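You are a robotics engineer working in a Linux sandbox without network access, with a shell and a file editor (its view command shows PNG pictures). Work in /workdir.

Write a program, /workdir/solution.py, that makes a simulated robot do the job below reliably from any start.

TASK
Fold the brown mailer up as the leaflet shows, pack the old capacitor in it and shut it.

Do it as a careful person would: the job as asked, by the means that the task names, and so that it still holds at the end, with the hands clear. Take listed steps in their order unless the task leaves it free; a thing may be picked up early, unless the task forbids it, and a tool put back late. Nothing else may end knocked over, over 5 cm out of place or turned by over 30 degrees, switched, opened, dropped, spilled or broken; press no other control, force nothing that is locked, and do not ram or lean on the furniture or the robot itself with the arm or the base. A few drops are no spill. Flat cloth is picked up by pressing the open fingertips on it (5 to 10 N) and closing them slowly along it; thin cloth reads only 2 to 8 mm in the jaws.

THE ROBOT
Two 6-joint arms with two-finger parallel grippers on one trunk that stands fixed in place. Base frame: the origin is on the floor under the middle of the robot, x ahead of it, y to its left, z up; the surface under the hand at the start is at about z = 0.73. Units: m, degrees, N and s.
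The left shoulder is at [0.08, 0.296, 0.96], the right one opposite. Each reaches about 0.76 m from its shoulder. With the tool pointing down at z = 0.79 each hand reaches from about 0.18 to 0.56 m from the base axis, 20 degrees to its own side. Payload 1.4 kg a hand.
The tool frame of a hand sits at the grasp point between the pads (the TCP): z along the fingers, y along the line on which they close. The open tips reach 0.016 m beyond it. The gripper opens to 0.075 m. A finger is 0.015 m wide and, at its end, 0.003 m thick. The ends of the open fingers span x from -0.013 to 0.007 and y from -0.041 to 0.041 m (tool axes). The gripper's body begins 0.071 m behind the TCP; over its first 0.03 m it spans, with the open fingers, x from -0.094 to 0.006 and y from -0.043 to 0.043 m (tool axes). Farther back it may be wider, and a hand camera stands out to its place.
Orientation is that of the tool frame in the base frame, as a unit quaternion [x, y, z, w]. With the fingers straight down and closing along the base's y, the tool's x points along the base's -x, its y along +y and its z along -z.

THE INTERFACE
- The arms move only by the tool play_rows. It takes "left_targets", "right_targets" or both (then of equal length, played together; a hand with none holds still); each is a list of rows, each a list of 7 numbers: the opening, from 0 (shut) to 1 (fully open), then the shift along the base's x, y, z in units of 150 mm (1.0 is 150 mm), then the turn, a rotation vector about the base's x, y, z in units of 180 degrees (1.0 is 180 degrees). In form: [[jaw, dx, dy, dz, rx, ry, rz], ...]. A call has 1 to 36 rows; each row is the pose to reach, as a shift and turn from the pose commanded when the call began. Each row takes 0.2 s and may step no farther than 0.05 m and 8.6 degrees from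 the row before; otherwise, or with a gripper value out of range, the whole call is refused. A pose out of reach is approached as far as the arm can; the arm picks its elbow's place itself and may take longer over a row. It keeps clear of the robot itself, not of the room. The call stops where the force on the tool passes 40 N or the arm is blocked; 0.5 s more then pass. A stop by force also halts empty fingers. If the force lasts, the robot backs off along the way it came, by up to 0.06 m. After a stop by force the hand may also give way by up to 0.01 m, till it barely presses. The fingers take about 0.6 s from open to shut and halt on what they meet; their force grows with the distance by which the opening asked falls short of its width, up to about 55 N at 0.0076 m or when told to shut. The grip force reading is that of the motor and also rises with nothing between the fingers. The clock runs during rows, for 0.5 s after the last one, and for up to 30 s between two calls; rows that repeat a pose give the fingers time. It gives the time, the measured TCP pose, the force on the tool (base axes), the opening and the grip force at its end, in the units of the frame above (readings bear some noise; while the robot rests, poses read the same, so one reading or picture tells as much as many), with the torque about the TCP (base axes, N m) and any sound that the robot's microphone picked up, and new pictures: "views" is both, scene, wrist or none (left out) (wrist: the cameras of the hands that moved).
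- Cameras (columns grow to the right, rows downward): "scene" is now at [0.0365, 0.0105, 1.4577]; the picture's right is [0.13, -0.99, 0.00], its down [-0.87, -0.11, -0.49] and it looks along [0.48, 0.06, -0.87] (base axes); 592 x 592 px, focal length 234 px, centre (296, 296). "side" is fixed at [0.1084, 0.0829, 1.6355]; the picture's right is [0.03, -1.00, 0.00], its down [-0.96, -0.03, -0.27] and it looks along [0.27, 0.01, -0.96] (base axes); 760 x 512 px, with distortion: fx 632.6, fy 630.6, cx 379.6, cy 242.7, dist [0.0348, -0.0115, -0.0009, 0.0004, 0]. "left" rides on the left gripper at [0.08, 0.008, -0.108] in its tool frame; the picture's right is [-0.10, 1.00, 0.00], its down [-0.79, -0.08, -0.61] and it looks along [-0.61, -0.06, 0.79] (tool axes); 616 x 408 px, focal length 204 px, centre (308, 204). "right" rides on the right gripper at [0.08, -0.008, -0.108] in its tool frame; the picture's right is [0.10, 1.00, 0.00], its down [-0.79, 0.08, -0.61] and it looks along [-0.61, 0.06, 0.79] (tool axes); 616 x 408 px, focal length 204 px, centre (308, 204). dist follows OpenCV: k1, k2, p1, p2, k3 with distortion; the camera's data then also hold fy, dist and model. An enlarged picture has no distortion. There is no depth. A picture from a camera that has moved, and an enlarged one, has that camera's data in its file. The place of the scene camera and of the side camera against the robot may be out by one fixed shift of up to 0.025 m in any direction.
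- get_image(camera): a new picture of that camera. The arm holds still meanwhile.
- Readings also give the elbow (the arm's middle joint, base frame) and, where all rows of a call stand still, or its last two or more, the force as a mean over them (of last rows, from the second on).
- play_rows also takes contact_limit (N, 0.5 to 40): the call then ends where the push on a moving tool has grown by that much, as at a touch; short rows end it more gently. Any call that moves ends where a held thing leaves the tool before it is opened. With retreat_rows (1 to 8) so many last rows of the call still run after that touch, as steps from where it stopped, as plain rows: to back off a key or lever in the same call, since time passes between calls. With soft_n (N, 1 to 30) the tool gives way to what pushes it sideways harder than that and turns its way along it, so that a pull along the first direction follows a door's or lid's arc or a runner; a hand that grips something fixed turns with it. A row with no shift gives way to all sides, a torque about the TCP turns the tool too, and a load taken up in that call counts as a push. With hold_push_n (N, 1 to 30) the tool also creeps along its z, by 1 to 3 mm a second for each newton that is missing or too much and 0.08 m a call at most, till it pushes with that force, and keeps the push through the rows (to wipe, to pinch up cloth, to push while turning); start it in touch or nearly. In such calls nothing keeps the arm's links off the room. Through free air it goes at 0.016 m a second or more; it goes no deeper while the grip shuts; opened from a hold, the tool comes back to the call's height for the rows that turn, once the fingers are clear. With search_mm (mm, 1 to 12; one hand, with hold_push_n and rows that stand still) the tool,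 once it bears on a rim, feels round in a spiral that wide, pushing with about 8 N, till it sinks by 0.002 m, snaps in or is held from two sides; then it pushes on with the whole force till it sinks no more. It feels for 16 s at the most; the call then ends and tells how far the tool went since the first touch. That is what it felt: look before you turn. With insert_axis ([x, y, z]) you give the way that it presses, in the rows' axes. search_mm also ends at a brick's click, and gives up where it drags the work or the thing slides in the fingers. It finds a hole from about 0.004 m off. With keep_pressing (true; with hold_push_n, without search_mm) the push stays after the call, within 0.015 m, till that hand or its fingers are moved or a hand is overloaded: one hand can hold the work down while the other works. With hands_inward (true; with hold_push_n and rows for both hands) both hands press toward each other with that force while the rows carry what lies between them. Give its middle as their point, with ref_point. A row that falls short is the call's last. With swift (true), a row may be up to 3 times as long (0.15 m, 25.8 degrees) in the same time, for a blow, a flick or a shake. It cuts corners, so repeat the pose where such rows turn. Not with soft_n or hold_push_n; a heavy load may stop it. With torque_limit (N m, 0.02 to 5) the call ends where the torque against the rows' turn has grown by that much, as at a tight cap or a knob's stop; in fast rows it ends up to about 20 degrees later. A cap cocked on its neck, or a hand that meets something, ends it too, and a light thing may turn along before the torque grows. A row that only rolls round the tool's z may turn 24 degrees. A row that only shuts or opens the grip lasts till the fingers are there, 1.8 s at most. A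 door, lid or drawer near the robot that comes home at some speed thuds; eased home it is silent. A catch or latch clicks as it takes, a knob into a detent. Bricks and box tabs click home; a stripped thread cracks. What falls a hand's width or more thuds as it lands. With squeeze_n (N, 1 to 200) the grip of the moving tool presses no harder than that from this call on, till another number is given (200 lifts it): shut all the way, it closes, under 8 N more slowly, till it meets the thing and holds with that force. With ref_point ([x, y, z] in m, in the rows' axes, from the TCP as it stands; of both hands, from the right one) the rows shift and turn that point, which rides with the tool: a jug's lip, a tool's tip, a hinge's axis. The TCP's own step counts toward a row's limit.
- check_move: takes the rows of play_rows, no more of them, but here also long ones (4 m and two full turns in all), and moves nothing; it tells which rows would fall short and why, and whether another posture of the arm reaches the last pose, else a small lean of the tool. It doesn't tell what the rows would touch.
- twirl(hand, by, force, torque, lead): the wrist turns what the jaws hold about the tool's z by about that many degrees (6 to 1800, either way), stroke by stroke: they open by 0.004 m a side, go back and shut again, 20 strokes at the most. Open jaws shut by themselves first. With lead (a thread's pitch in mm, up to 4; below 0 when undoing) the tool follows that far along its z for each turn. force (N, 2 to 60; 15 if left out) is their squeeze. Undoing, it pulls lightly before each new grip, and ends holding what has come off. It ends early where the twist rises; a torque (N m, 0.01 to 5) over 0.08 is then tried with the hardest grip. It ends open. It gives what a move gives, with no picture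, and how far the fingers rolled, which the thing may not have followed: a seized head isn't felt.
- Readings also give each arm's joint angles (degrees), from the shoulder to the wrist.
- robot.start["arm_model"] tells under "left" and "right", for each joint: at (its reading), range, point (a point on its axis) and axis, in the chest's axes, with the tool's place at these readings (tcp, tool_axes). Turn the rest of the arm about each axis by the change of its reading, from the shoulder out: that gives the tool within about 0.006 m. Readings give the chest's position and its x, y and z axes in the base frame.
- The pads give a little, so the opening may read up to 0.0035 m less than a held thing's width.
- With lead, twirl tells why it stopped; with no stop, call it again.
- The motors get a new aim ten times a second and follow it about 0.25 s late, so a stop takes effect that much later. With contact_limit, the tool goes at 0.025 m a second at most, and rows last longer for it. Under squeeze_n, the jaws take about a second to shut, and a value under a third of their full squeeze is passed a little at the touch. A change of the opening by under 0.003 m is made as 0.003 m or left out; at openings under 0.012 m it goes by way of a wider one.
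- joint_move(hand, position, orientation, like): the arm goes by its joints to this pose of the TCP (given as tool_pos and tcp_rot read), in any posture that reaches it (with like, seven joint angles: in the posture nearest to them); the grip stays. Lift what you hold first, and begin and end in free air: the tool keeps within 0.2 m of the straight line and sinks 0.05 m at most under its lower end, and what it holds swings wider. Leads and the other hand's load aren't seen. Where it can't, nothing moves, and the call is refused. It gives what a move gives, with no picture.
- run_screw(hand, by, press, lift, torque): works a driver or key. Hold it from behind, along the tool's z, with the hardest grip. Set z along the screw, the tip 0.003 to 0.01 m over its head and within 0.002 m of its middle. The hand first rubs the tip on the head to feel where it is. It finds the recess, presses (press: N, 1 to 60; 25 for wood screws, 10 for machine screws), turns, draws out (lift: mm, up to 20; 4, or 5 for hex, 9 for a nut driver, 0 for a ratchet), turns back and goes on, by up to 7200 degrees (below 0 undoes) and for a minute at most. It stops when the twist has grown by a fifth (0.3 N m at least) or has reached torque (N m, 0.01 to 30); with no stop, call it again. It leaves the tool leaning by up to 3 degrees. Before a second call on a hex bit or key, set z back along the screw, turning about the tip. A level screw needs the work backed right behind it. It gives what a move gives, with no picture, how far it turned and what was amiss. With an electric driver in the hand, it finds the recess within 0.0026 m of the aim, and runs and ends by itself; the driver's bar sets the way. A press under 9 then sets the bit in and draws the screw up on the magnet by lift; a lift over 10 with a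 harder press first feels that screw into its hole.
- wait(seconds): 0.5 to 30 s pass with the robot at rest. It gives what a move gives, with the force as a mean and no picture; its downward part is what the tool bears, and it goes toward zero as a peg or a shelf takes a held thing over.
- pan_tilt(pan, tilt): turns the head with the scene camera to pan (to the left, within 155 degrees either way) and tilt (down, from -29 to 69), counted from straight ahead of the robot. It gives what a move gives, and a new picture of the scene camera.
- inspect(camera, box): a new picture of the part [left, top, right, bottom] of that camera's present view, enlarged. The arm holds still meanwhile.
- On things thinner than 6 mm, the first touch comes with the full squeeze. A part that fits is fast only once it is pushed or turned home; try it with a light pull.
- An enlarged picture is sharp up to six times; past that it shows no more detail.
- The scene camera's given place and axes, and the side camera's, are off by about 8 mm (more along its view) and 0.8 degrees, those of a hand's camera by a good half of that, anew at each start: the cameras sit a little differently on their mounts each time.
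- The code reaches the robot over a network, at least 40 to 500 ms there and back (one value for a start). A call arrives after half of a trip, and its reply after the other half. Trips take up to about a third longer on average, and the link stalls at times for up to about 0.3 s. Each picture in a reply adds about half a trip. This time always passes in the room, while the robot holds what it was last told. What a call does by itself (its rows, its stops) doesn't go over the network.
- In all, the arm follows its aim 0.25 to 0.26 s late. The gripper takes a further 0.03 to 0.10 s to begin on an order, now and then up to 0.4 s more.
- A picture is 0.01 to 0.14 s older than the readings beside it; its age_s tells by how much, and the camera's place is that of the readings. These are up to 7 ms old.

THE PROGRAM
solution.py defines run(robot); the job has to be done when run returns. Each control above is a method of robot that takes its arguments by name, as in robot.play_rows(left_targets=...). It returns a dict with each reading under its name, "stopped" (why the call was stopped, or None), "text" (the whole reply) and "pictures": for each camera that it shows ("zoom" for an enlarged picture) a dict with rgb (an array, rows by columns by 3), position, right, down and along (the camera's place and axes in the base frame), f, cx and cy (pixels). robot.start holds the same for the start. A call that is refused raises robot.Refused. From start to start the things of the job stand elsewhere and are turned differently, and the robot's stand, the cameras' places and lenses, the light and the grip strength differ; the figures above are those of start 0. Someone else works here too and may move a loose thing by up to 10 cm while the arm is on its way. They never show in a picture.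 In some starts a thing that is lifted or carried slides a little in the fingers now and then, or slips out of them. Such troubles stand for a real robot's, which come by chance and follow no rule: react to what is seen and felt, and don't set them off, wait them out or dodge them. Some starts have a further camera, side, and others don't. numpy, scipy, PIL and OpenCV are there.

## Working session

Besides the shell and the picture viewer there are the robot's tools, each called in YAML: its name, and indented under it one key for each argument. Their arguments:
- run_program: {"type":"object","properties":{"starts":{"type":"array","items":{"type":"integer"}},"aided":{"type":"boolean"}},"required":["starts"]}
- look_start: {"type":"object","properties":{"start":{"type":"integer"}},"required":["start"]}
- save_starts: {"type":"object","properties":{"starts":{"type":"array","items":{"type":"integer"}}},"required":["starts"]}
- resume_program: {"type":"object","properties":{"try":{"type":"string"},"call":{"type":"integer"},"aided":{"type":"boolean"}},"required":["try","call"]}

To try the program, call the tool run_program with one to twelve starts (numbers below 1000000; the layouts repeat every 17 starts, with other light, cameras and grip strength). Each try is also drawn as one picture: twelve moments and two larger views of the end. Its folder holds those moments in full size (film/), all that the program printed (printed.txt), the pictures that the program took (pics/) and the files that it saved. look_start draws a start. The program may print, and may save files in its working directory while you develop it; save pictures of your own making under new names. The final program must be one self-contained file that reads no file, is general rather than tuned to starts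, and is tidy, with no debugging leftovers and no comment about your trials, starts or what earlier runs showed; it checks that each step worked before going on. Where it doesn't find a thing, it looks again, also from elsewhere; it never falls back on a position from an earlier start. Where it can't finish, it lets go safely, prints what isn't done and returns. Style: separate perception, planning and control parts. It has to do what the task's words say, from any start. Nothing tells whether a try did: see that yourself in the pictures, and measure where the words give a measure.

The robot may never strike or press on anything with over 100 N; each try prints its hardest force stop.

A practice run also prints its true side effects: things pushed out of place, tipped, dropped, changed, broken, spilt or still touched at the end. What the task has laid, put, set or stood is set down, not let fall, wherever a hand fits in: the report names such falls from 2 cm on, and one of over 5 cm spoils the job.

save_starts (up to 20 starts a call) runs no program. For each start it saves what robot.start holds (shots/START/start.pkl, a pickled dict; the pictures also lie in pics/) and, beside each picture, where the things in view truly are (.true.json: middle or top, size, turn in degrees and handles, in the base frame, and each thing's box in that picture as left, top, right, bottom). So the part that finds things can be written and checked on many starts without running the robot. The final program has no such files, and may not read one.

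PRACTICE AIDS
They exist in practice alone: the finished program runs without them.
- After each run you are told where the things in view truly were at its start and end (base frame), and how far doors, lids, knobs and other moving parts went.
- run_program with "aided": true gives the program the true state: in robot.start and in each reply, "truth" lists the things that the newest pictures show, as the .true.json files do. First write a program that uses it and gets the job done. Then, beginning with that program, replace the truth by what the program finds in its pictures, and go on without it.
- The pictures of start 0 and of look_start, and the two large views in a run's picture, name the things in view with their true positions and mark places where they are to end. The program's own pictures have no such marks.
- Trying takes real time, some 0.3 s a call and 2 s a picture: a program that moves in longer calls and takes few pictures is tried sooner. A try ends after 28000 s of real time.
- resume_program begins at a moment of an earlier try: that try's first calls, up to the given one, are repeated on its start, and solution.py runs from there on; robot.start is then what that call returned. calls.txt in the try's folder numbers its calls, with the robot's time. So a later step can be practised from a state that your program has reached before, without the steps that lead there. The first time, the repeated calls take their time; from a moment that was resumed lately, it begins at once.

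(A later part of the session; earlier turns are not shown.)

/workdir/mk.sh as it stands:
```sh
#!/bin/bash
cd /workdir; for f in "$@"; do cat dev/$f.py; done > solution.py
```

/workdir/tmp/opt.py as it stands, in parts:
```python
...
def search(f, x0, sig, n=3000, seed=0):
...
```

```bash
cd /workdir && cat > s.sh <<'E'
#!/bin/bash
# s.sh run : one line per step
python3 - "$@" <<'P'
import sys,re
for d in sys.argv[1:]:
    print('==',d);prev={};o='';pos=None
    for l in open(f'/workdir/runs/{d}/log.txt'):
        l=l.rstrip()
        if l.startswith('##'): w=l.split();o=f"{w[-2]} {w[1][:4]} {w[3][:5] if w[3]!='call' else ''}"
        elif l.startswith(('stroke','slide')): m=re.search(r'(left|right).*score (-?\d+)',l);o+=f' {m[1][0]}{m[2]}'
        elif l.startswith('FAILED'): o+=' !'+l[7:47]
        elif l.startswith('  tight'): o+=' T'
        elif l.startswith('   ='):
            m=re.match(r'   = (\S+),(\S+) yaw (\S+)',l);p=[float(x) for x in m.groups()];A={k:int(v) for k,v in re.findall(r'(\w+)=(-?\d+)',l)}
            o+=' '+' '.join(f'{k}={A.get(k,0)}' for k in dict.fromkeys([*A,*prev]) if abs(A.get(k,0)-prev.get(k,0))>3)
            if not pos or abs(p[0]-pos[0])+abs(p[1]-pos[1])>7 or abs(p[2]-pos[2])>2.5: o+=f' @{p[0]:.0f},{p[1]:.0f},{p[2]:.0f}'
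            print(o,end=' | ');prev=A;pos=p;o=''
    print(o)
P
E
chmod +x s.sh; ./s.sh 076_start{1,2,4,5,12}
```

```text
== 076_start1
  @527,273,144 | 59 movi capac  | 78 curl flap l9 riw=20 | 91 curl flap l9 riw=65 | 104 slid maile l10  @516,224,169 | 116 slid maile l9  @439,113,-127 | 128 curl flap l8 liw=26 | 141 slid maile l10  @438,52,-151 | 153 rais front r0 fw=26 | 166 rais front r1 fw=53 | 179 rais front r9 fw=72 | 190 rais front r2 rfe=-12 lfe=-12 @451,63,-154 | 211 slid maile l10 fw=83 @441,53,-150 | 222 rais front r2 fw=93 rfe=-40 lfe=-40 | 239 curl flap r-0 tf=6 | 252 curl flap r-0 tf=33 | 265 rais back bw=90 rbe=-26 | 290 slid maile r9 lbe=-26 @417,12,-89 | 302 fold ears lbe=82 | 319 fold ears lfe=88 | 337 fold ears rbe=87 riw=59 | 354 fold ears rfe=49 | 372 fold ears riw=52 | 389 fold ears rfe=87 | 406 rais sides row=48 riw=41 | 423 roll sides row=89 rwt=88 riw=92 @423,9,-87 | 454 rais sides low=48 | 473 roll sides fw=88 rwt=93 riw=86 rlw=-22 lwt=33 liw=73 @349,210,176 | 510 roll sides T !the right hand cannot reach [292. 265. 8
== 076_start2
  @372,198,178 | 59 movi capac !the capacitor is not where it was  | 69 movi capac !the capacitor is not where it was  | 79 movi capac  | 98 curl flap l7 fw=26 | 111 curl flap l6 fw=54 | 124 slid maile l10  @381,102,-136 | 136 curl flap l11 liw=26 | 149 slid maile l10  @363,27,-89 | 162 curl flap r10 riw=23 | 175 slid maile l10 !a hand fell short of its aim  @388,43,-149 | 188 rais front r8 fw=72 | 199 rais front r3 fw=90 lfe=-36 @391,36,-148 | 218 curl flap r2 tf=27 | 231 rais back bw=86 rbe=-16 | 257 slid maile r9 rfe=-36 lbe=-16 @412,13,-90 | 268 fold ears lbe=80 | 285 fold ears lfe=86 | 302 fold ears rbe=82 | 319 fold ears rfe=87 | 336 rais sides row=48 | 355 roll sides bw=82 row=52 rwt=39 riw=72 | 388 sett walls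 bw=87 | 405 roll sides rwt=21 | 438 roll sides bw=91 rbe=90 row=90 rwt=86 riw=94 | 465 rais sides low=47 | 484 roll sides rwt=95 riw=86 low=52 lwt=33 liw=75 @411,6,-92 | 518 roll sides low=24 lwt=14 liw=7 @414,2,-95 | 552 rais sides low=47 | 571 roll sides l=-8 lbe=85 low=52 lwt=-2 liw=78 @387,169,-152 | 
== 076_start4
  @404,347,-131 | 60 movi capac  | 79 curl flap l2 fw=25 | 92 curl flap l2 fw=59 | 105 slid maile l10  @419,212,-109 | 117 curl flap l10 riw=24 | 130 curl flap l11 liw=26 | 143 slid maile l10  @423,108,-149 | 155 rais front r3 fw=71 | 166 rais front l-1 !stopped in row 3 (left hand): the force   @438,41,-156 | 179 slid maile l10  @429,86,-151 | 192 rais front r-2 !stopped in row 5 (right hand): the arm w fw=83 rfe=-14 lfe=-14 @439,49,-143 | 206 slid maile l10  | 217 slid maile l10  @429,83,-149 | 229 rais front r-0 !stopped in row 3 (right hand): the arm w fw=93 rfe=-38 lfe=-38 @434,52,-142 | 247 slid maile l10  | 257 slid maile l10  | 268 slid maile l10 fw=86 @430,82,-149 | 280 rais front r-1 fw=95 rfe=-42 lfe=-42 | 294 curl flap r-1 tf=30 | 307 rais back bw=89 rbe=-27 | 331 slid maile r9  | 341 slid maile r9 bw=82 @419,14,-88 | 353 fold ears lbe=88 | 370 fold ears lfe=87 | 388 fold ears bw=77 rbe=87 | 405 fold ears rfe=88 | 423 sett walls T bw=90 | 438 rais sides row=48 | 457 roll sides fw=87 bw=85 row=52 rwt=26 riw=75 @418,-25,-79 | 491 sett walls T !the right hand cannot reach [ 546. -157.  | 500 sett walls T !the right hand cannot reach [ 546. -157.  | 509 sett walls T !the right hand cannot reach [ 546. -157.  | 518 sett walls T !the right hand cannot reach [ 546. -157.  | 527 roll sides T !stopped in row 1 (right hand): the arm w rwt=30 riw=80 lbe=-28 low=5 llw=-7 @461,-10,-59 | 559 fold ears row=47 lfe=78 lbe=88 | 576 roll sides T fw=84 rwt=32 @463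,-3,-57 | 609 roll sides T !stopped in row 3 (right hand): the force fw=74 row=20 rwt=14 riw=25 lfe=87 @472,-10,-56 | 
== 076_start5
  @504,256,-103 | 59 movi capac  | 78 curl flap l10 riw=26 | 91 curl flap l10 riw=49 | 104 slid maile l8  @412,76,-91 | 116 curl flap l11 liw=26 | 129 slid maile r8  @430,84,-150 | 141 rais front r-4 fw=17 @435,76,-149 | 157 rais front r-1 fw=38 | 170 rais front r3 fw=69 | 181 rais front r-0 !stopped in row 3 (right hand): the arm w fw=91 rfe=-37 lfe=-37 @445,41,-142 | 199 slid maile l10 fw=87 @427,82,-151 | 212 curl flap r0 tf=24 | 225 rais back fw=80 bw=93 rbe=-36 | 251 slid maile r7 T bw=97 rfe=-10 lbe=-35 @472,-8,-100 | 266 slid maile r7 fw=96 bw=79 tf=-52 rbe=-26 lfe=-13 @508,52,-86 | 277 slid maile l10 bw=-5 riw=37 lfe=-17 liw=20 @487,47,-88 | 288 slid maile l10 rfe=-17 @495,47,-88 | 299 slid maile l10 bw=175 @532,47,-89 | 309 slid maile l-2  @546,47,-88 | 320 slid maile l-2  @568,43,-86 | 
== 076_start12
  @408,-46,-96 | 59 movi capac  | 78 curl flap r11 riw=26 | 91 curl flap l9 liw=27 | 104 curl flap r11 riw=50 | 117 slid maile r10  @432,42,-150 | 129 rais front r1 fw=25 | 142 rais front r-0 fw=53 | 155 rais front r9 fw=71 | 166 rais front r1 fw=91 lfe=-37 | 185 curl flap r0 tf=32 | 198 rais back fw=80 bw=93 rfe=-37 rbe=-34 | 224 slid maile r5 T bw=87 lbe=-34 @431,4,-91 | 235 fold ears fw=87 lbe=85 | 250 fold ears fw=82 lfe=88 | 266 fold ears rbe=83 | 282 fold ears rfe=89 | 298 sett walls fw=88 | 315 rais sides row=48 riw=38 | 334 roll sides rbe=89 row=89 rwt=87 riw=93 | 365 rais sides low=48 | 384 roll sides rwt=95 riw=85 lbe=90 low=90 lwt=82 liw=97 @434,3,-93 | 414 pack capac  @408,106,-88 | 432 pack capac !the capacitor is out of reach  | 438 pack capac !the capacitor is out of reach  | 442 pack capac !the capacitor is out of reach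  | 
```

```bash
cd /workdir && st(){ awk -v c="call $2 @" '/^##/{p=index($0,c)>0} p' runs/$1/log.txt | cut -c1-${3:-140}; }; declare -f st > st.sh; st 076_start1 423; st 076_start1 473; st 076_start2 355; st 076_start2 405;  st 076_start2 438 | tail -14; st 076_start2 484; st 076_start2 571;  st 076_start4 457
```

```text
## rolling the sides call 423 @961
   hold p -23,-8,11 e 7,1,4 F -4,-4,-9 |  @971
   in p 140,-7,76 e 1,-1,1 F -3,2,-4 w 50 |  @977
   push p 69,-10,69 e 4,-4,-4 F -3,1,-5 w 50 | rfe=90 rbe=90 row=90 rwt=6 riw=78 @980
   roll p 69,-9,53 e 7,-3,-6 F -3,2,-9 w 50 | rfe=88 rbe=88 row=83 rwt=9 riw=110 @984
   wipe p 61,-16,46 e -14,-5,13 F 3,5,-14 w 51 | rbe=98 row=89 riw=113 @986
   squeeze p 79,-17,25 e -2,-6,-6 F 1,0,-3 w 17 | bw=79 rfe=90 rbe=90 row=91 rwt=36 riw=127 @988
   hold p -112,-13,9 e 4,-1,2 F -2,-2,-12 | bw=81 rwt=57 riw=122 @995
   rock p 82,-19,42 e -3,-8,11 F 1,2,-4 w 10 | rwt=61 riw=118 low=6 box 0,0,12 y0 t6 @996
   open p 84,-19,34 e -1,-8,-3 F 7,2,0 w 51 | rwt=56 riw=122 low=3 box 0,0,6 y0 t3 @998
   turn p 84,-10,34 e 0,1,1 F 7,0,0 w 59 | rwt=59 riw=120 box 2,6,5 y4 t2 @1002
   press p 94,39,58 e 2,0,-1 F 6,-1,-1 w 59 | low=-0 box 3,5,1 y2 t0 @1004
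   press p 91,41,58 e 0,1,1 F 5,-1,-10 w 59 | rwt=61 riw=118 box 3,5,1 y2 t0 @1005
   press p 91,41,58 e 0,1,3 F 3,0,-21 w 60 | rwt=67 riw=113 box 3,5,1 y2 t0 @1006
   press p 90,41,58 e -1,2,4 F 2,0,-24 w 60 | rwt=71 riw=109 box 3,5,1 y2 t0 @1007
   press p 91,41,53 e 0,1,-1 F 2,-1,-26 w 60 | bw=83 rwt=79 riw=100 box 3,5,1 y2 t0 @1008
   press p 89,41,53 e -2,2,-1 F 3,-1,-29 w 60 | fw=88 rwt=85 riw=96 box 3,5,1 y2 t0 @1009
   out p 83,2,123 e 0,-2,-2 F 0,-1,1 w 59 | rwt=88 riw=92 box 3,5,2 y2 t0 @1013
   = 423,9 yaw -86.9 can 445,-308,730 180 fw=93 bw=90 tf=32 rfe=89 rbe=89 row=89 rwt=88 riw=92 lfe=88 lbe=82 liw=25 call 454
## rolling the sides call 473 @1069
   hold p 25,-10,10 e -5,-1,3 F 1,-1,-13 | lbe=84 @1077
   in p -148,-9,67 e -1,-3,-4 F -2,-3,2 w 50 |  @1084
   push p -76,-10,75 e -3,-4,-7 F 0,-3,0 w 50 | lfe=90 lbe=90 low=90 lwt=11 liw=47 @1089
   roll p -66,-14,48 e -5,-8,-11 F -3,-3,1 w 50 | low=82 liw=113 @1093
   wipe p -72,-20,27 e 3,-9,-5 F -8,-1,1 w 51 | low=91 lwt=16 liw=139 @1094
   squeeze p -82,-22,19 e -1,-11,-12 F -2,-3,2 w 11 | lwt=45 liw=128 @1096
   hold p 76,-15,54 e 0,0,1 F 0,0,-18 | lwt=57 liw=122 box -2,0,2 y-0 t0 @1104
   rock p -84,-20,38 e 1,-9,7 F -1,0,0 w 11 | rwt=94 riw=87 lwt=64 liw=115 box -1,1,12 y-1 t6 @1106
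   open p -84,-20,27 e 1,-9,-10 F -8,-1,3 w 50 | lwt=58 liw=122 box -1,1,8 y-1 t4 @1108
   up p -85,-17,41 e 0,-6,-8 F -8,-2,5 w 50 |  box -4,2,16 y-2 t9 @1109
   turn p -79,10,45 e 6,21,3 F -7,-9,12 w 45 |  box 0,13,14 y-9 t8 @1113
   press p -94,45,71 e -2,19,12 F -6,-9,5 w 45 |  box 0,13,14 y-9 t8 @1114
   press p -96,49,58 e -4,23,1 F -3,-12,1 w 45 |  box 1,14,7 y-10 t3 @1115
   press p -99,49,48 e -8,22,-7 F 0,-13,-7 w 46 |  box 1,13,1 y-10 t0 @1116
   press p -99,49,49 e -8,23,-5 F 1,-12,-11 w 46 | lwt=59 box 1,13,1 y-10 t0 @1118
   press p -100,49,47 e -8,22,-7 F 1,-12,-14 w 46 |  box 1,13,1 y-10 t0 @1118
   press p -100,49,46 e -8,23,-8 F 1,-12,-17 w 46 |  box 1,13,1 y-10 t0 @1120
   press p -100,49,46 e -9,23,-8 F 2,-12,-18 w 46 |  box 1,13,1 y-10 t0 @1120
   out p -97,1,118 e -13,10,-7 F 3,-8,7 w 44 | rlw=-2 lwt=49 liw=124 box -14,-20,42 y-4 t21 @1127
   = 349,210 yaw 175.7 can 445,-308,730 180 fw=88 bw=89 tf=32 rfe=89 rbe=89 row=89 rwt=93 riw=86 rlw=-22 lfe=88 lbe=86 low=51 lwt=33 liw=73 
## rolling the sides call 355 @734
   hold p -31,-8,8 e -1,1,2 F 1,1,-20 |  @742
   in p 154,-6,70 e 1,0,2 F -2,1,-2 w 50 |  @748
   push p 75,-9,81 e -1,-3,-4 F -2,0,-2 w 50 | rfe=93 rbe=91 row=91 rwt=8 riw=36 @752
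   roll p 65,-9,54 e 3,-3,-5 F -1,1,-6 w 50 | rfe=90 rwt=14 riw=95 @756
   wipe p 68,-16,41 e -7,-5,8 F 4,3,-10 w 51 | rbe=90 riw=122 @757
   squeeze p 67,-15,33 e -14,-4,2 F 2,0,-4 w 23 | rwt=22 @759
   hold p -117,-9,7 e -1,3,1 F 1,1,-20 | bw=77 rwt=46 riw=124 @766
   rock p 84,-14,34 e -1,-3,3 F 0,-1,0 w 12 | rwt=56 @768
   open p 80,-16,34 e -5,-5,-3 F 8,0,1 w 50 | rwt=43 riw=122 @769
   turn p 82,-15,35 e 2,-4,1 F 7,1,0 w 58 | bw=80 rwt=47 box 2,0,1 y0 t0 @773
   press p 92,34,59 e 1,-3,0 F 7,0,-1 w 57 | rwt=49 box 2,0,1 y0 t0 @774
   press p 90,35,57 e -1,-2,0 F 5,-1,-9 w 58 | rwt=51 box 2,0,1 y0 t0 @775
   press p 90,35,56 e -1,-2,1 F 3,0,-20 w 58 | rwt=56 riw=116 box 2,0,1 y0 t0 @776
   press p 90,35,52 e -1,-2,-2 F 3,0,-23 w 58 | rwt=61 riw=112 box 2,0,1 y0 t0 @777
   press p 89,35,53 e -2,-2,-1 F 2,0,-26 w 58 | bw=81 rwt=64 riw=109 box 2,0,1 y0 t0 @778
   press p 88,35,53 e -3,-2,-1 F 3,0,-30 w 59 | rwt=66 riw=106 box 2,0,1 y0 t0 @779
   press p 89,36,52 e -2,-1,-2 F 1,0,-30 w 59 | row=89 rwt=73 riw=100 box 2,0,1 y0 t0 @780
   out p 85,0,125 e 2,-2,0 F -1,-1,2 w 57 | rfe=85 rbe=82 row=52 rwt=39 riw=72 box 2,0,2 y0 t0 @783
   = 411,11 yaw -90.0 can 508,-348,730 -148 fw=90 bw=82 tf=27 rfe=85 rbe=82 row=52 rwt=39 riw=72 lfe=86 lbe=80 liw=26 call 388
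## rolling the sides call 405 @828
   hold p -31,-8,9 e -1,1,2 F 0,0,-18 |  @836
   in p 97,-9,62 e -2,-3,-2 F 0,0,-1 w 50 |  @842
   push p 61,-1,51 e -4,5,14 F -3,4,-11 w 50 | fw=92 rfe=134 rbe=88 row=78 rwt=42 riw=75 @846
   roll p 58,3,51 e -9,9,16 F 1,3,-9 w 50 | rwt=38 riw=78 @849
   wipe p 60,-4,49 e -15,7,17 F 4,3,-11 w 50 | fw=89 rfe=120 row=74 @850
   squeeze p 63,-2,47 e -18,9,16 F 0,2,-10 w 33 | fw=93 rfe=129 row=84 rwt=1 riw=115 @852
   hold p -119,-11,7 e -3,1,0 F 2,1,-20 | rfe=123 row=88 rwt=-1 riw=119 @859
   rock p 82,-1,57 e -3,10,26 F 0,2,-12 w 8 | rfe=114 rwt=25 riw=96 @861
   open p 147,-27,36 e 62,-16,-1 F 0,0,-1 w 50 | fw=90 rfe=87 rbe=82 row=41 rwt=21 riw=73 @863
   turn p 201,-25,39 e 53,-14,3 F 0,0,-1 w 53 | rwt=23 riw=80 @868
   press p 203,12,51 e 50,-24,-8 F 1,0,-2 w 53 | rwt=21 riw=73 @869
   press p 194,-10,21 e 41,-46,-36 F 1,0,-2 w 53 | row=40 rwt=24 riw=82 @870
   press p 193,-8,21 e 39,-43,-34 F 0,-1,-13 w 55 |  @872
   press p 192,-7,21 e 38,-43,-33 F 0,-2,-16 w 55 |  @872
   press p 193,-9,20 e 39,-44,-34 F 0,-3,-19 w 55 |  @873
   press p 191,-9,20 e 38,-44,-34 F 1,-3,-22 w 55 |  @874
   press p 192,-8,20 e 38,-44,-34 F -1,-4,-22 w 55 |  @875
   out p 145,-1,127 e 0,-1,2 F 0,-1,1 w 56 | row=52 rwt=21 riw=72 box -1,2,2 y1 t0 @879
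   = 413,12 yaw -89.1 can 508,-348,730 -148 fw=90 bw=87 tf=27 rfe=87 rbe=82 row=52 rwt=21 riw=72 lfe=86 lbe=80 liw=26 call 438
   in p 107,-6,71 e 0,0,0 F -2,1,-3 w 50 |  @902
   push p 64,-5,50 e 1,1,3 F -2,3,-9 w 50 | bw=91 rfe=89 rbe=124 row=83 rwt=30 riw=88 @904
   roll p 59,-3,49 e -5,3,6 F 0,3,-10 w 50 | rbe=125 rlw=-1 @907
   wipe p 61,-10,47 e -14,1,15 F 4,4,-11 w 50 | rbe=113 row=80 rwt=28 riw=92 @908
   squeeze p 63,-9,44 e -18,2,13 F 1,2,-9 w 29 | bw=92 l=-0 rbe=117 row=89 rwt=-6 riw=126 rlw=-5 @910
   hold p -118,-10,7 e -2,2,1 F 1,1,-19 | rbe=90 row=91 rwt=56 riw=124 rlw=-1 box 0,-2,2 y0 t0 @917
   rock p 82,-13,38 e -3,-2,7 F 0,0,-2 w 11 | rwt=69 riw=111 low=4 box -1,-2,7 y0 t4 @918
   open p 83,-16,34 e -2,-5,-3 F 7,1,1 w 51 | rwt=58 riw=121 box 1,-2,5 y0 t2 @920
   turn p 84,-13,31 e 1,-2,-3 F 7,0,1 w 57 | low=1 box 3,0,4 y1 t1 @924
   press p 93,35,56 e 2,-3,-3 F 7,-1,-1 w 57 |  box 3,-1,1 y1 t0 @924
   press p 91,35,54 e -1,-2,-3 F 5,0,-10 w 57 | rwt=72 riw=108 box 3,-1,1 y1 t0 @926
   press p 90,36,53 e -1,-2,-2 F 3,0,-21 w 58 | rwt=87 riw=94 box 3,-1,1 y1 t0 @927
   out p 81,-2,125 e -3,-4,0 F 0,0,1 w 57 |  box 3,-1,2 y1 t0 @930
   = 412,9 yaw -88.2 can 508,-348,730 -148 fw=90 bw=91 tf=27 rfe=90 rbe=90 row=90 rwt=86 riw=94 lfe=86 lbe=80 liw=26 call 465
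## rolling the sides call 484 @980
   hold p 25,-10,8 e -5,-1,1 F 1,0,-14 | lbe=85 @988
   in p -152,-7,70 e -3,-1,0 F 4,3,-7 w 50 |  @993
   push p -76,-12,77 e -3,-6,-5 F 8,4,-13 w 50 | lfe=90 lbe=90 low=90 lwt=8 liw=42 @998
   roll p -70,-8,54 e -8,-2,-5 F 4,3,-13 w 50 | low=88 lwt=13 liw=101 @1001
   wipe p -74,-15,35 e 1,-4,2 F -5,2,-8 w 51 | low=91 liw=140 @1003
   squeeze p -80,-18,24 e 1,-7,-7 F -3,-2,1 w 12 | lwt=39 liw=131 @1005
   hold p 73,-17,54 e -2,-2,1 F 1,-1,-17 | lwt=56 liw=123 box -2,-3,1 y-2 t0 @1013
   rock p -84,-20,37 e 1,-9,6 F -1,1,0 w 11 | rwt=94 riw=87 lwt=66 liw=114 box -1,-3,10 y-2 t5 @1014
   open p -84,-19,33 e 1,-8,-4 F -8,-1,5 w 50 | lwt=59 liw=120 box -2,-2,8 y-2 t4 @1016
   up p -84,-19,36 e 1,-8,-7 F -8,-2,8 w 50 |  box -2,-2,10 y-2 t5 @1016
   turn p -82,-8,36 e 2,3,-1 F -6,-1,7 w 55 |  box -1,3,9 y-5 t5 @1020
   press p -98,40,61 e -6,5,2 F -5,-4,4 w 55 |  box 0,4,7 y-6 t4 @1021
   press p -97,42,50 e -6,8,-7 F -3,-7,-1 w 55 |  box 0,4,2 y-7 t0 @1022
   press p -98,42,50 e -7,8,-5 F -1,-6,-12 w 55 |  box 0,4,1 y-7 t0 @1024
   press p -100,42,47 e -8,7,-7 F 0,-6,-15 w 55 |  box 0,4,1 y-7 t0 @1024
   press p -99,42,48 e -8,8,-6 F 1,-6,-19 w 55 |  box 0,4,1 y-7 t0 @1025
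   press p -98,43,48 e -7,9,-6 F 0,-6,-22 w 55 |  box 0,4,1 y-7 t0 @1026
   press p -99,43,48 e -7,9,-6 F 1,-6,-23 w 55 | lwt=61 box 0,4,1 y-7 t0 @1027
   out p -93,-3,122 e -10,-2,-3 F 2,-2,4 w 53 | lfe=87 lbe=86 low=52 lwt=33 liw=75 box 0,0,19 y-4 t11 @1031
   = 411,6 yaw -91.8 can 508,-348,730 -148 fw=90 bw=89 tf=27 rfe=90 rbe=90 row=90 rwt=95 riw=86 lfe=87 lbe=80 low=52 lwt=33 liw=75 call 518
## rolling the sides call 571 @1144
   hold p 24,-12,8 e -6,-3,1 F 4,-2,-9 | lbe=84 @1153
   in p -153,-8,69 e -3,-2,-1 F 3,3,-6 w 50 |  @1158
   push p -73,-16,80 e 2,-10,-5 F 4,2,-7 w 50 | lfe=88 lbe=88 low=76 lwt=30 liw=43 @1162
   roll p -71,-16,52 e -10,-10,1 F 5,6,-15 w 51 | lfe=91 lbe=91 low=68 lwt=35 liw=86 @1166
   wipe p -66,-23,50 e 9,-12,17 F -1,9,-23 w 51 | lfe=94 lbe=94 low=69 lwt=27 liw=95 @1168
   squeeze p -64,-21,45 e 17,-10,14 F 0,7,-19 w 32 | fw=92 lfe=117 lbe=89 low=86 lwt=-2 liw=121 @1170
   hold p 72,-17,54 e -3,-2,0 F 2,0,-17 | lfe=90 low=91 lwt=56 box -3,-4,1 y-2 t0 @1179
   rock p -87,-24,32 e -2,-13,1 F -1,0,4 w 11 | lwt=68 liw=112 box -3,-3,7 y-2 t4 @1180
   open p -87,-22,31 e -2,-11,-6 F -8,0,4 w 51 | lwt=62 liw=117 box -4,-2,7 y-2 t3 @1182
   up p -87,-21,37 e -2,-10,-8 F -8,-2,8 w 51 |  box -4,-1,10 y-3 t5 @1183
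   turn p -85,-6,36 e 2,5,-1 F -7,-3,9 w 51 | lwt=59 liw=120 box -2,6,9 y-7 t4 @1187
   press p -100,38,61 e -7,5,2 F -5,-5,5 w 51 |  box -3,5,8 y-7 t4 @1187
   press p -100,41,50 e -7,8,-7 F -2,-8,1 w 51 |  box -2,7,2 y-8 t0 @1189
   press p -99,42,51 e -6,9,-4 F 0,-7,-11 w 51 |  box -1,7,2 y-8 t0 @1190
   press p -98,43,51 e -5,10,-3 F 1,-6,-14 w 51 |  box -1,7,2 y-9 t0 @1191
   press p -99,42,48 e -6,9,-6 F 1,-7,-16 w 51 |  box -1,7,1 y-9 t0 @1192
   press p -98,43,49 e -5,11,-5 F 0,-7,-20 w 51 |  box -1,7,1 y-9 t0 @1192
   press p -98,43,49 e -5,10,-5 F 2,-6,-21 w 51 |  box -1,7,1 y-9 t0 @1193
   out p -75,16,130 e 10,19,5 F -1,-8,6 w 50 | lwt=46 liw=116 box -5,-6,44 y-3 t27 @1197
   = 387,169 yaw -152.5 can 508,-348,730 -148 fw=90 bw=88 l=-8 tf=26 rfe=89 rbe=89 row=90 rwt=94 riw=85 lfe=87 lbe=85 low=52 lwt=-2 liw=78 c
end
## rolling the sides call 457 @1066
   hold p -26,-8,8 e 4,1,2 F 0,0,-18 | rbe=87 @1074
   in p 153,-7,69 e 1,-1,1 F -1,1,-1 w 50 |  @1080
   push p 75,-9,81 e 0,-3,-3 F -3,1,-4 w 50 | rfe=90 rbe=90 row=90 rwt=9 riw=39 @1085
   roll p 68,-8,52 e 6,-2,-7 F -2,1,-7 w 50 | rwt=14 riw=102 @1089
   wipe p 75,-14,35 e 0,-3,2 F 4,2,-8 w 51 | riw=139 @1090
   squeeze p 83,-17,23 e 2,-6,-8 F 1,-1,-1 w 12 | rwt=41 riw=130 @1092
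   hold p -115,-11,6 e 1,1,0 F 1,2,-20 | rwt=57 riw=123 @1098
   rock p 84,-17,43 e -1,-6,12 F 0,2,-3 w 10 | rwt=63 riw=117 low=7 box 0,0,13 y0 t7 @1100
   open p 83,-18,32 e -2,-7,-5 F 7,1,1 w 51 | rwt=54 riw=123 low=4 box 1,1,7 y1 t4 @1102
   up p 83,-18,39 e -2,-7,-5 F 7,0,3 w 51 | rwt=57 low=6 box 1,1,11 y1 t6 @1102
   turn p 85,0,41 e 1,11,2 F 6,-4,7 w 50 | rwt=59 riw=120 box 1,10,11 y6 t6 @1106
   press p 101,40,68 e 10,11,9 F 5,-4,2 w 50 |  box 2,11,11 y6 t6 @1107
   press p 105,41,51 e 14,12,-6 F 2,-7,-3 w 50 | low=0 box 2,11,2 y6 t0 @1109
   press p 107,41,52 e 15,12,-3 F 0,-6,-14 w 50 |  box 2,11,1 y6 t0 @1110
   press p 107,42,53 e 15,12,-1 F -1,-6,-17 w 50 |  box 2,11,1 y6 t0 @1111
   press p 108,42,51 e 16,13,-3 F -1,-6,-20 w 50 |  box 2,11,1 y6 t0 @1112
   press p 107,42,50 e 16,12,-4 F 0,-6,-23 w 50 |  box 2,11,1 y6 t0 @1112
   press p 108,42,50 e 17,12,-4 F -2,-6,-24 w 50 |  box 2,11,1 y6 t0 @1113
   out p 74,19,127 e -10,25,2 F 1,-9,4 w 48 | rwt=33 riw=130 low=24 llw=-2 box -3,2,45 y2 t25 @1117
   = 418,-25 yaw -78.8 can 290,-229,730 -89 fw=87 bw=85 tf=30 rfe=88 rbe=87 row=52 rwt=26 riw=75 lfe=86 lbe=88 liw=24 call 491
```

```bash
cd /workdir && . st.sh; st 076_start5 225; st 076_start5 251; st 076_start12 224; st 076_start4 166;  st 076_start4 192; st 076_start4 206; st 076_start4 331; st 076_start1 190; st 076_start1 239;  st 076_start5 141; st 076_start1 354; st 076_start12 414
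```

```text
## raising the back wall call 225 @463
  fitted 8->8 
   hold p -136,-16,11 e -1,4,4 F 0,-1,-14 |  @471
   in p -11,269,12 e -3,0,4 F 0,0,0 |  @476
   lift p -12,178,142 e -4,1,-2 F 1,1,1 | bw=45 l=2 tf=25 box 0,-2,2 y-1 t0 @490
   shift p -7,158,95 e 1,2,-5 F -2,-1,-1 |  box 0,-2,2 y-1 t0 @492
   push p 4,17,38 e 12,-7,6 F -4,-7,-13 | bw=140 rbe=-6 lbe=-7 box 0,-2,1 y-1 t0 @500
   crease p 4,12,34 e 12,-6,8 F -4,-9,-17 | bw=149 rbe=-27 lbe=-27 box 0,-2,1 y-1 t0 @503
   crease p 2,11,34 e 10,-4,14 F -4,-10,-22 | bw=151 rbe=-34 lbe=-34 box 0,-2,1 y-1 t0 @504
   crease p 3,8,32 e 11,-5,15 F -4,-10,-26 | bw=155 l=-1 rbe=-47 lbe=-47 box 0,-2,1 y-1 t0 @505
   crease p 4,6,26 e 12,-7,10 F -3,-9,-27 | bw=160 l=-10 rbe=-66 lbe=-66 box 0,-2,1 y-1 t0 @506
   out p 20,123,96 e 0,0,0 F 1,1,2 | fw=80 bw=93 l=-0 rbe=-36 lbe=-36 box 0,-2,2 y-1 t0 @511
   = 425,84 yaw -151.9 can 504,-261,730 2 fw=80 bw=93 tf=24 rfe=-37 rbe=-36 riw=48 lfe=-37 liw=25 call 251
bring [420.   0.] -90 7
## sliding the mailer call 251 @520
slide front right [-45. -54.] 40 -1 score 7 to [420.   0.] -90
  tight route right 16
    grab: w 2.5 gf 25.9 lean 3.4 d -19.0/37 z 71.8 bw=151 l=8 tf=-72 rfe=-35 lfe=-32 lbe=-45
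   = 472,-8 yaw -100.5 can 504,-261,730 2 fw=80 bw=97 tf=24 rfe=-10 rbe=-35 riw=48 lfe=-37 lbe=-35 liw=25 call 266
bring [420.   0.] -90 8
## sliding the mailer call 224 @472
slide front right [-45. -54.] 30 -1 score 5 to [420.   0.] -90
  tight route right 11
    grab: w 2.5 gf 24.3 lean -0.3 d 7.2/37 z 5.7 fw=88 bw=88
   = 431,4 yaw -91.2 can 476,-360,730 -60 fw=80 bw=87 tf=32 rfe=-37 rbe=-34 riw=49 lfe=-37 lbe=-34 liw=26 call 235
## raising the front wall call 166 @326
stroke front 71->155 left [-45. -54.] 40 1 score -1
    top 121 w 48.9: w 46.7 gf 0.0 lean 43.5 d 40.2/54 z 10.9 fw=88 rfe=-0 lfe=-0
    to 145 w 30.8: w 29.4 gf 0.2 lean 36.4 d 72.5/54 z 10.1 fw=130
    to 155 w 23.9: w 23.5 gf 0.0 lean 37.0 d 68.8/54 z 8.1 fw=139 rfe=-8 lfe=-8
FAILED stopped in row 3 (left hand): the force on the tool passed its limit at 45 N (the readings are from after the stop); the commanded po
   = 438,41 yaw -155.8 can 290,-229,730 -89 fw=72 riw=24 liw=25 call 179
bring [420.  96.] -150 8
## raising the front wall call 192 @383
stroke front 72->155 right [ 45. -54.] 20 -1 score -2
    top 122 w 47.8: w 46.0 gf 0.1 lean 40.4 d 48.6/54 z 9.7 fw=123
    to 145 w 31.0: w 30.6 gf 3.4 lean 41.2 d 47.4/54 z 9.5 fw=142 rfe=-17 lfe=-17
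FAILED stopped in row 5 (right hand): the arm was blocked (hand on something outside); the commanded pose is now the measured one
   = 439,49 yaw -143.0 can 290,-229,730 -89 fw=83 rfe=-14 riw=24 lfe=-14 liw=25 call 206
bring [420.  96.] -150 8
## sliding the mailer call 206 @409
slide front left [-45. -54.] 0 -1 score 10 to [420.  96.] -150
    grab: w 19.6 gf 20.7 lean -2.7 d 19.7/37 z 3.8 fw=100 rfe=-14 lfe=-14
   = 439,49 yaw -143.3 can 290,-229,730 -89 fw=82 rfe=-14 riw=24 lfe=-14 liw=25 call 217
bring [420.  96.] -150 8
## sliding the mailer call 331 @785
slide front right [ 45. -54.] 20 -1 score 9 to [420.   0.] -90
    grab: w 18.9 gf 0.7 lean -1.9 d 19.1/37 z 3.9 
   = 431,79 yaw -149.5 can 290,-229,730 -89 fw=95 bw=87 tf=30 rfe=-42 rbe=-27 riw=23 lfe=-42 liw=24 call 341
bring [420.   0.] -90 7
## raising the front wall call 190 @407
stroke front 72->155 right [ 45. -54.] 20 -1 score 2
    top 122 w 47.8: w 45.6 gf 0.1 lean 40.6 d 47.0/54 z 6.2 fw=122 rfe=0 lfe=0
    to 145 w 31.0: w 29.3 gf 0.1 lean 42.3 d 41.4/54 z 5.0 fw=136 rfe=-3 lfe=-3
    to 155 w 24.1: w 23.4 gf 0.2 lean 45.1 d 33.0/54 z 2.2 rfe=-7 lfe=-7
    to 165 w 15.8: w 14.8 gf 0.0 lean 44.9 d 35.3/54 z 5.6 fw=140 rfe=-14 lfe=-14
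    to 172 w 8.8: w 8.7 gf 1.2 lean 48.1 d 24.6/54 z 25.1 fw=135 rfe=-12 lfe=-12
   = 451,63 yaw -154.3 can 445,-308,730 180 fw=75 rfe=-12 riw=64 lfe=-12 liw=26 call 211
bring [420.  50.] -150 8
## curling a flap call 239 @513
stroke tuck 0->0 right [ 25.  209.8] -30 1 score -0
    land: w 74.7 gf 0.0 lean -1.3 d 27.6/25 z 4.2 fw=93 rfe=-40 lfe=-40
    shut: w 72.0 gf 16.3 lean -1.1 d 26.3/25 z 5.2 
    10: w 69.5 gf 15.0 lean 10.1 d 26.4/25 z 6.6 tf=18
    26: w 42.4 gf 0.1 lean 24.5 d 27.2/25 z 3.6 tf=6
    top 61: w 42.0 gf 0.0 lean 38.9 d 27.3/25 z 3.3 
   = 443,50 yaw -150.1 can 445,-308,730 180 fw=93 tf=6 rfe=-40 riw=64 lfe=-40 liw=26 call 252
## raising the front wall call 141 @281
stroke front 0->140 right [ 45. -54.] 20 -1 score -4
    land: w 74.5 gf 0.1 lean -1.1 d 11.9/19 z 7.5 rwt=2 riw=49
    shut: w 64.0 gf 15.0 lean -0.6 d 8.8/19 z 7.3 
    10: w 63.3 gf 14.7 lean 11.7 d 7.7/19 z 7.5 fw=16
    26: w 61.0 gf 12.0 lean 27.8 d 7.9/19 z 9.5 fw=37
    top 54: w 52.7 gf 10.1 lean 43.1 d 2.9/19 z 8.9 fw=50
   = 435,76 yaw -149.1 can 506,-263,730 0 fw=17 riw=49 liw=25 call 157
## folding the ears call 354 @781
  fitted 7->7 
   hold p -44,18,11 e 4,1,4 F -1,-2,-12 |  @791
   in p 113,-84,23 e 0,1,2 F -1,1,-4 | rfe=-35 @796
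   push p 62,-10,29 e 2,18,11 F -4,-4,-1 | rfe=120 riw=61 @808
   out p 140,-46,65 e 1,1,-2 F 3,-2,3 | rfe=49 @815
   = 417,12 yaw -89.4 can 445,-308,730 180 fw=93 bw=90 tf=32 rfe=49 rbe=87 riw=61 lfe=88 lbe=82 liw=25 call 372
## packing the capacitor call 414 @904
pack 180 (0, 0, 1) 9
over p -1,-12,92 e -1,-1,1 F 0,0,1 w 52 | bw=90 box -94,-38,7 y10 t6 @931
down p -5,-7,80 e -5,-8,53 F -1,6,-15 w 52 | bw=88 l=-8 box -94,-37,1 y9 t0 @934
   = 408,106 yaw -87.5 can 441,-18,730 96 fw=90 bw=89 tf=31 rfe=90 rbe=90 row=90 rwt=94 riw=85 lfe=90 lbe=90 low=90 lwt=82 liw=98 call 432
```

```bash
cd /workdir; ls; wc -l dev/*.py; cat b.sh s.sh st.sh; ls runs | tail -20
```

```text
b.sh
dev
mk.sh
old
pics
runs
s.sh
shots
solution.py
st.sh
start0
tmp
v.sh
    32 dev/acts.py
    63 dev/base.py
    98 dev/box.py
    51 dev/calib.py
    55 dev/can.py
   208 dev/core.py
    74 dev/crease.py
    27 dev/curl0.py
    28 dev/curl1.py
    77 dev/dbg.py
    19 dev/e1.py
     5 dev/e2.py
    42 dev/e3.py
    19 dev/e4.py
    13 dev/e5.py
    15 dev/e6.py
    29 dev/e7.py
    18 dev/e8.py
    32 dev/e9.py
    52 dev/flat.py
    87 dev/job.py
    38 dev/kin.py
   108 dev/mot.py
   216 dev/ops.py
    98 dev/plan.py
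    28 dev/push.py
    60 dev/see.py
    15 dev/setup12.py
    71 dev/slide.py
    47 dev/survey.py
     8 dev/truesense.py
  1733 total
cd /workdir; ./mk.sh core box see survey plan crease slide push can ops calib job dbg ${1:-truesense}
#!/bin/bash
# s.sh run : one line per step
python3 - "$@" <<'P'
import sys,re
for d in sys.argv[1:]:
    print('==',d);prev={};o='';pos=None
    for l in open(f'/workdir/runs/{d}/log.txt'):
        l=l.rstrip()
        if l.startswith('##'): w=l.split();o=f"{w[-2]} {w[1][:4]} {w[3][:5] if w[3]!='call' else ''}"
        elif l.startswith(('stroke','slide')): m=re.search(r'(left|right).*score (-?\d+)',l);o+=f' {m[1][0]}{m[2]}'
        elif l.startswith('FAILED'): o+=' !'+l[7:47]
        elif l.startswith('  tight'): o+=' T'
        elif l.startswith('   ='):
            m=re.match(r'   = (\S+),(\S+) yaw (\S+)',l);p=[float(x) for x in m.groups()];A={k:int(v) for k,v in re.findall(r'(\w+)=(-?\d+)',l)}
            o+=' '+' '.join(f'{k}={A.get(k,0)}' for k in dict.fromkeys([*A,*prev]) if abs(A.get(k,0)-prev.get(k,0))>3)
            if not pos or abs(p[0]-pos[0])+abs(p[1]-pos[1])>7 or abs(p[2]-pos[2])>2.5: o+=f' @{p[0]:.0f},{p[1]:.0f},{p[2]:.0f}'
            print(o,end=' | ');prev=A;pos=p;o=''
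    print(o)
P
st () 
{ 
    awk -v c="call $2 @" '/^##/{p=index($0,c)>0} p' runs/$1/log.txt | cut -c1-${3:-140}
}
069_start12
069_start29
069_start46
070_start12
071_start12
072_start12
073_start12
074_start12
075_start1
075_start11
075_start14
075_start16
075_start4
075_start9
076_start0
076_start1
076_start12
076_start2
076_start4
076_start5
```

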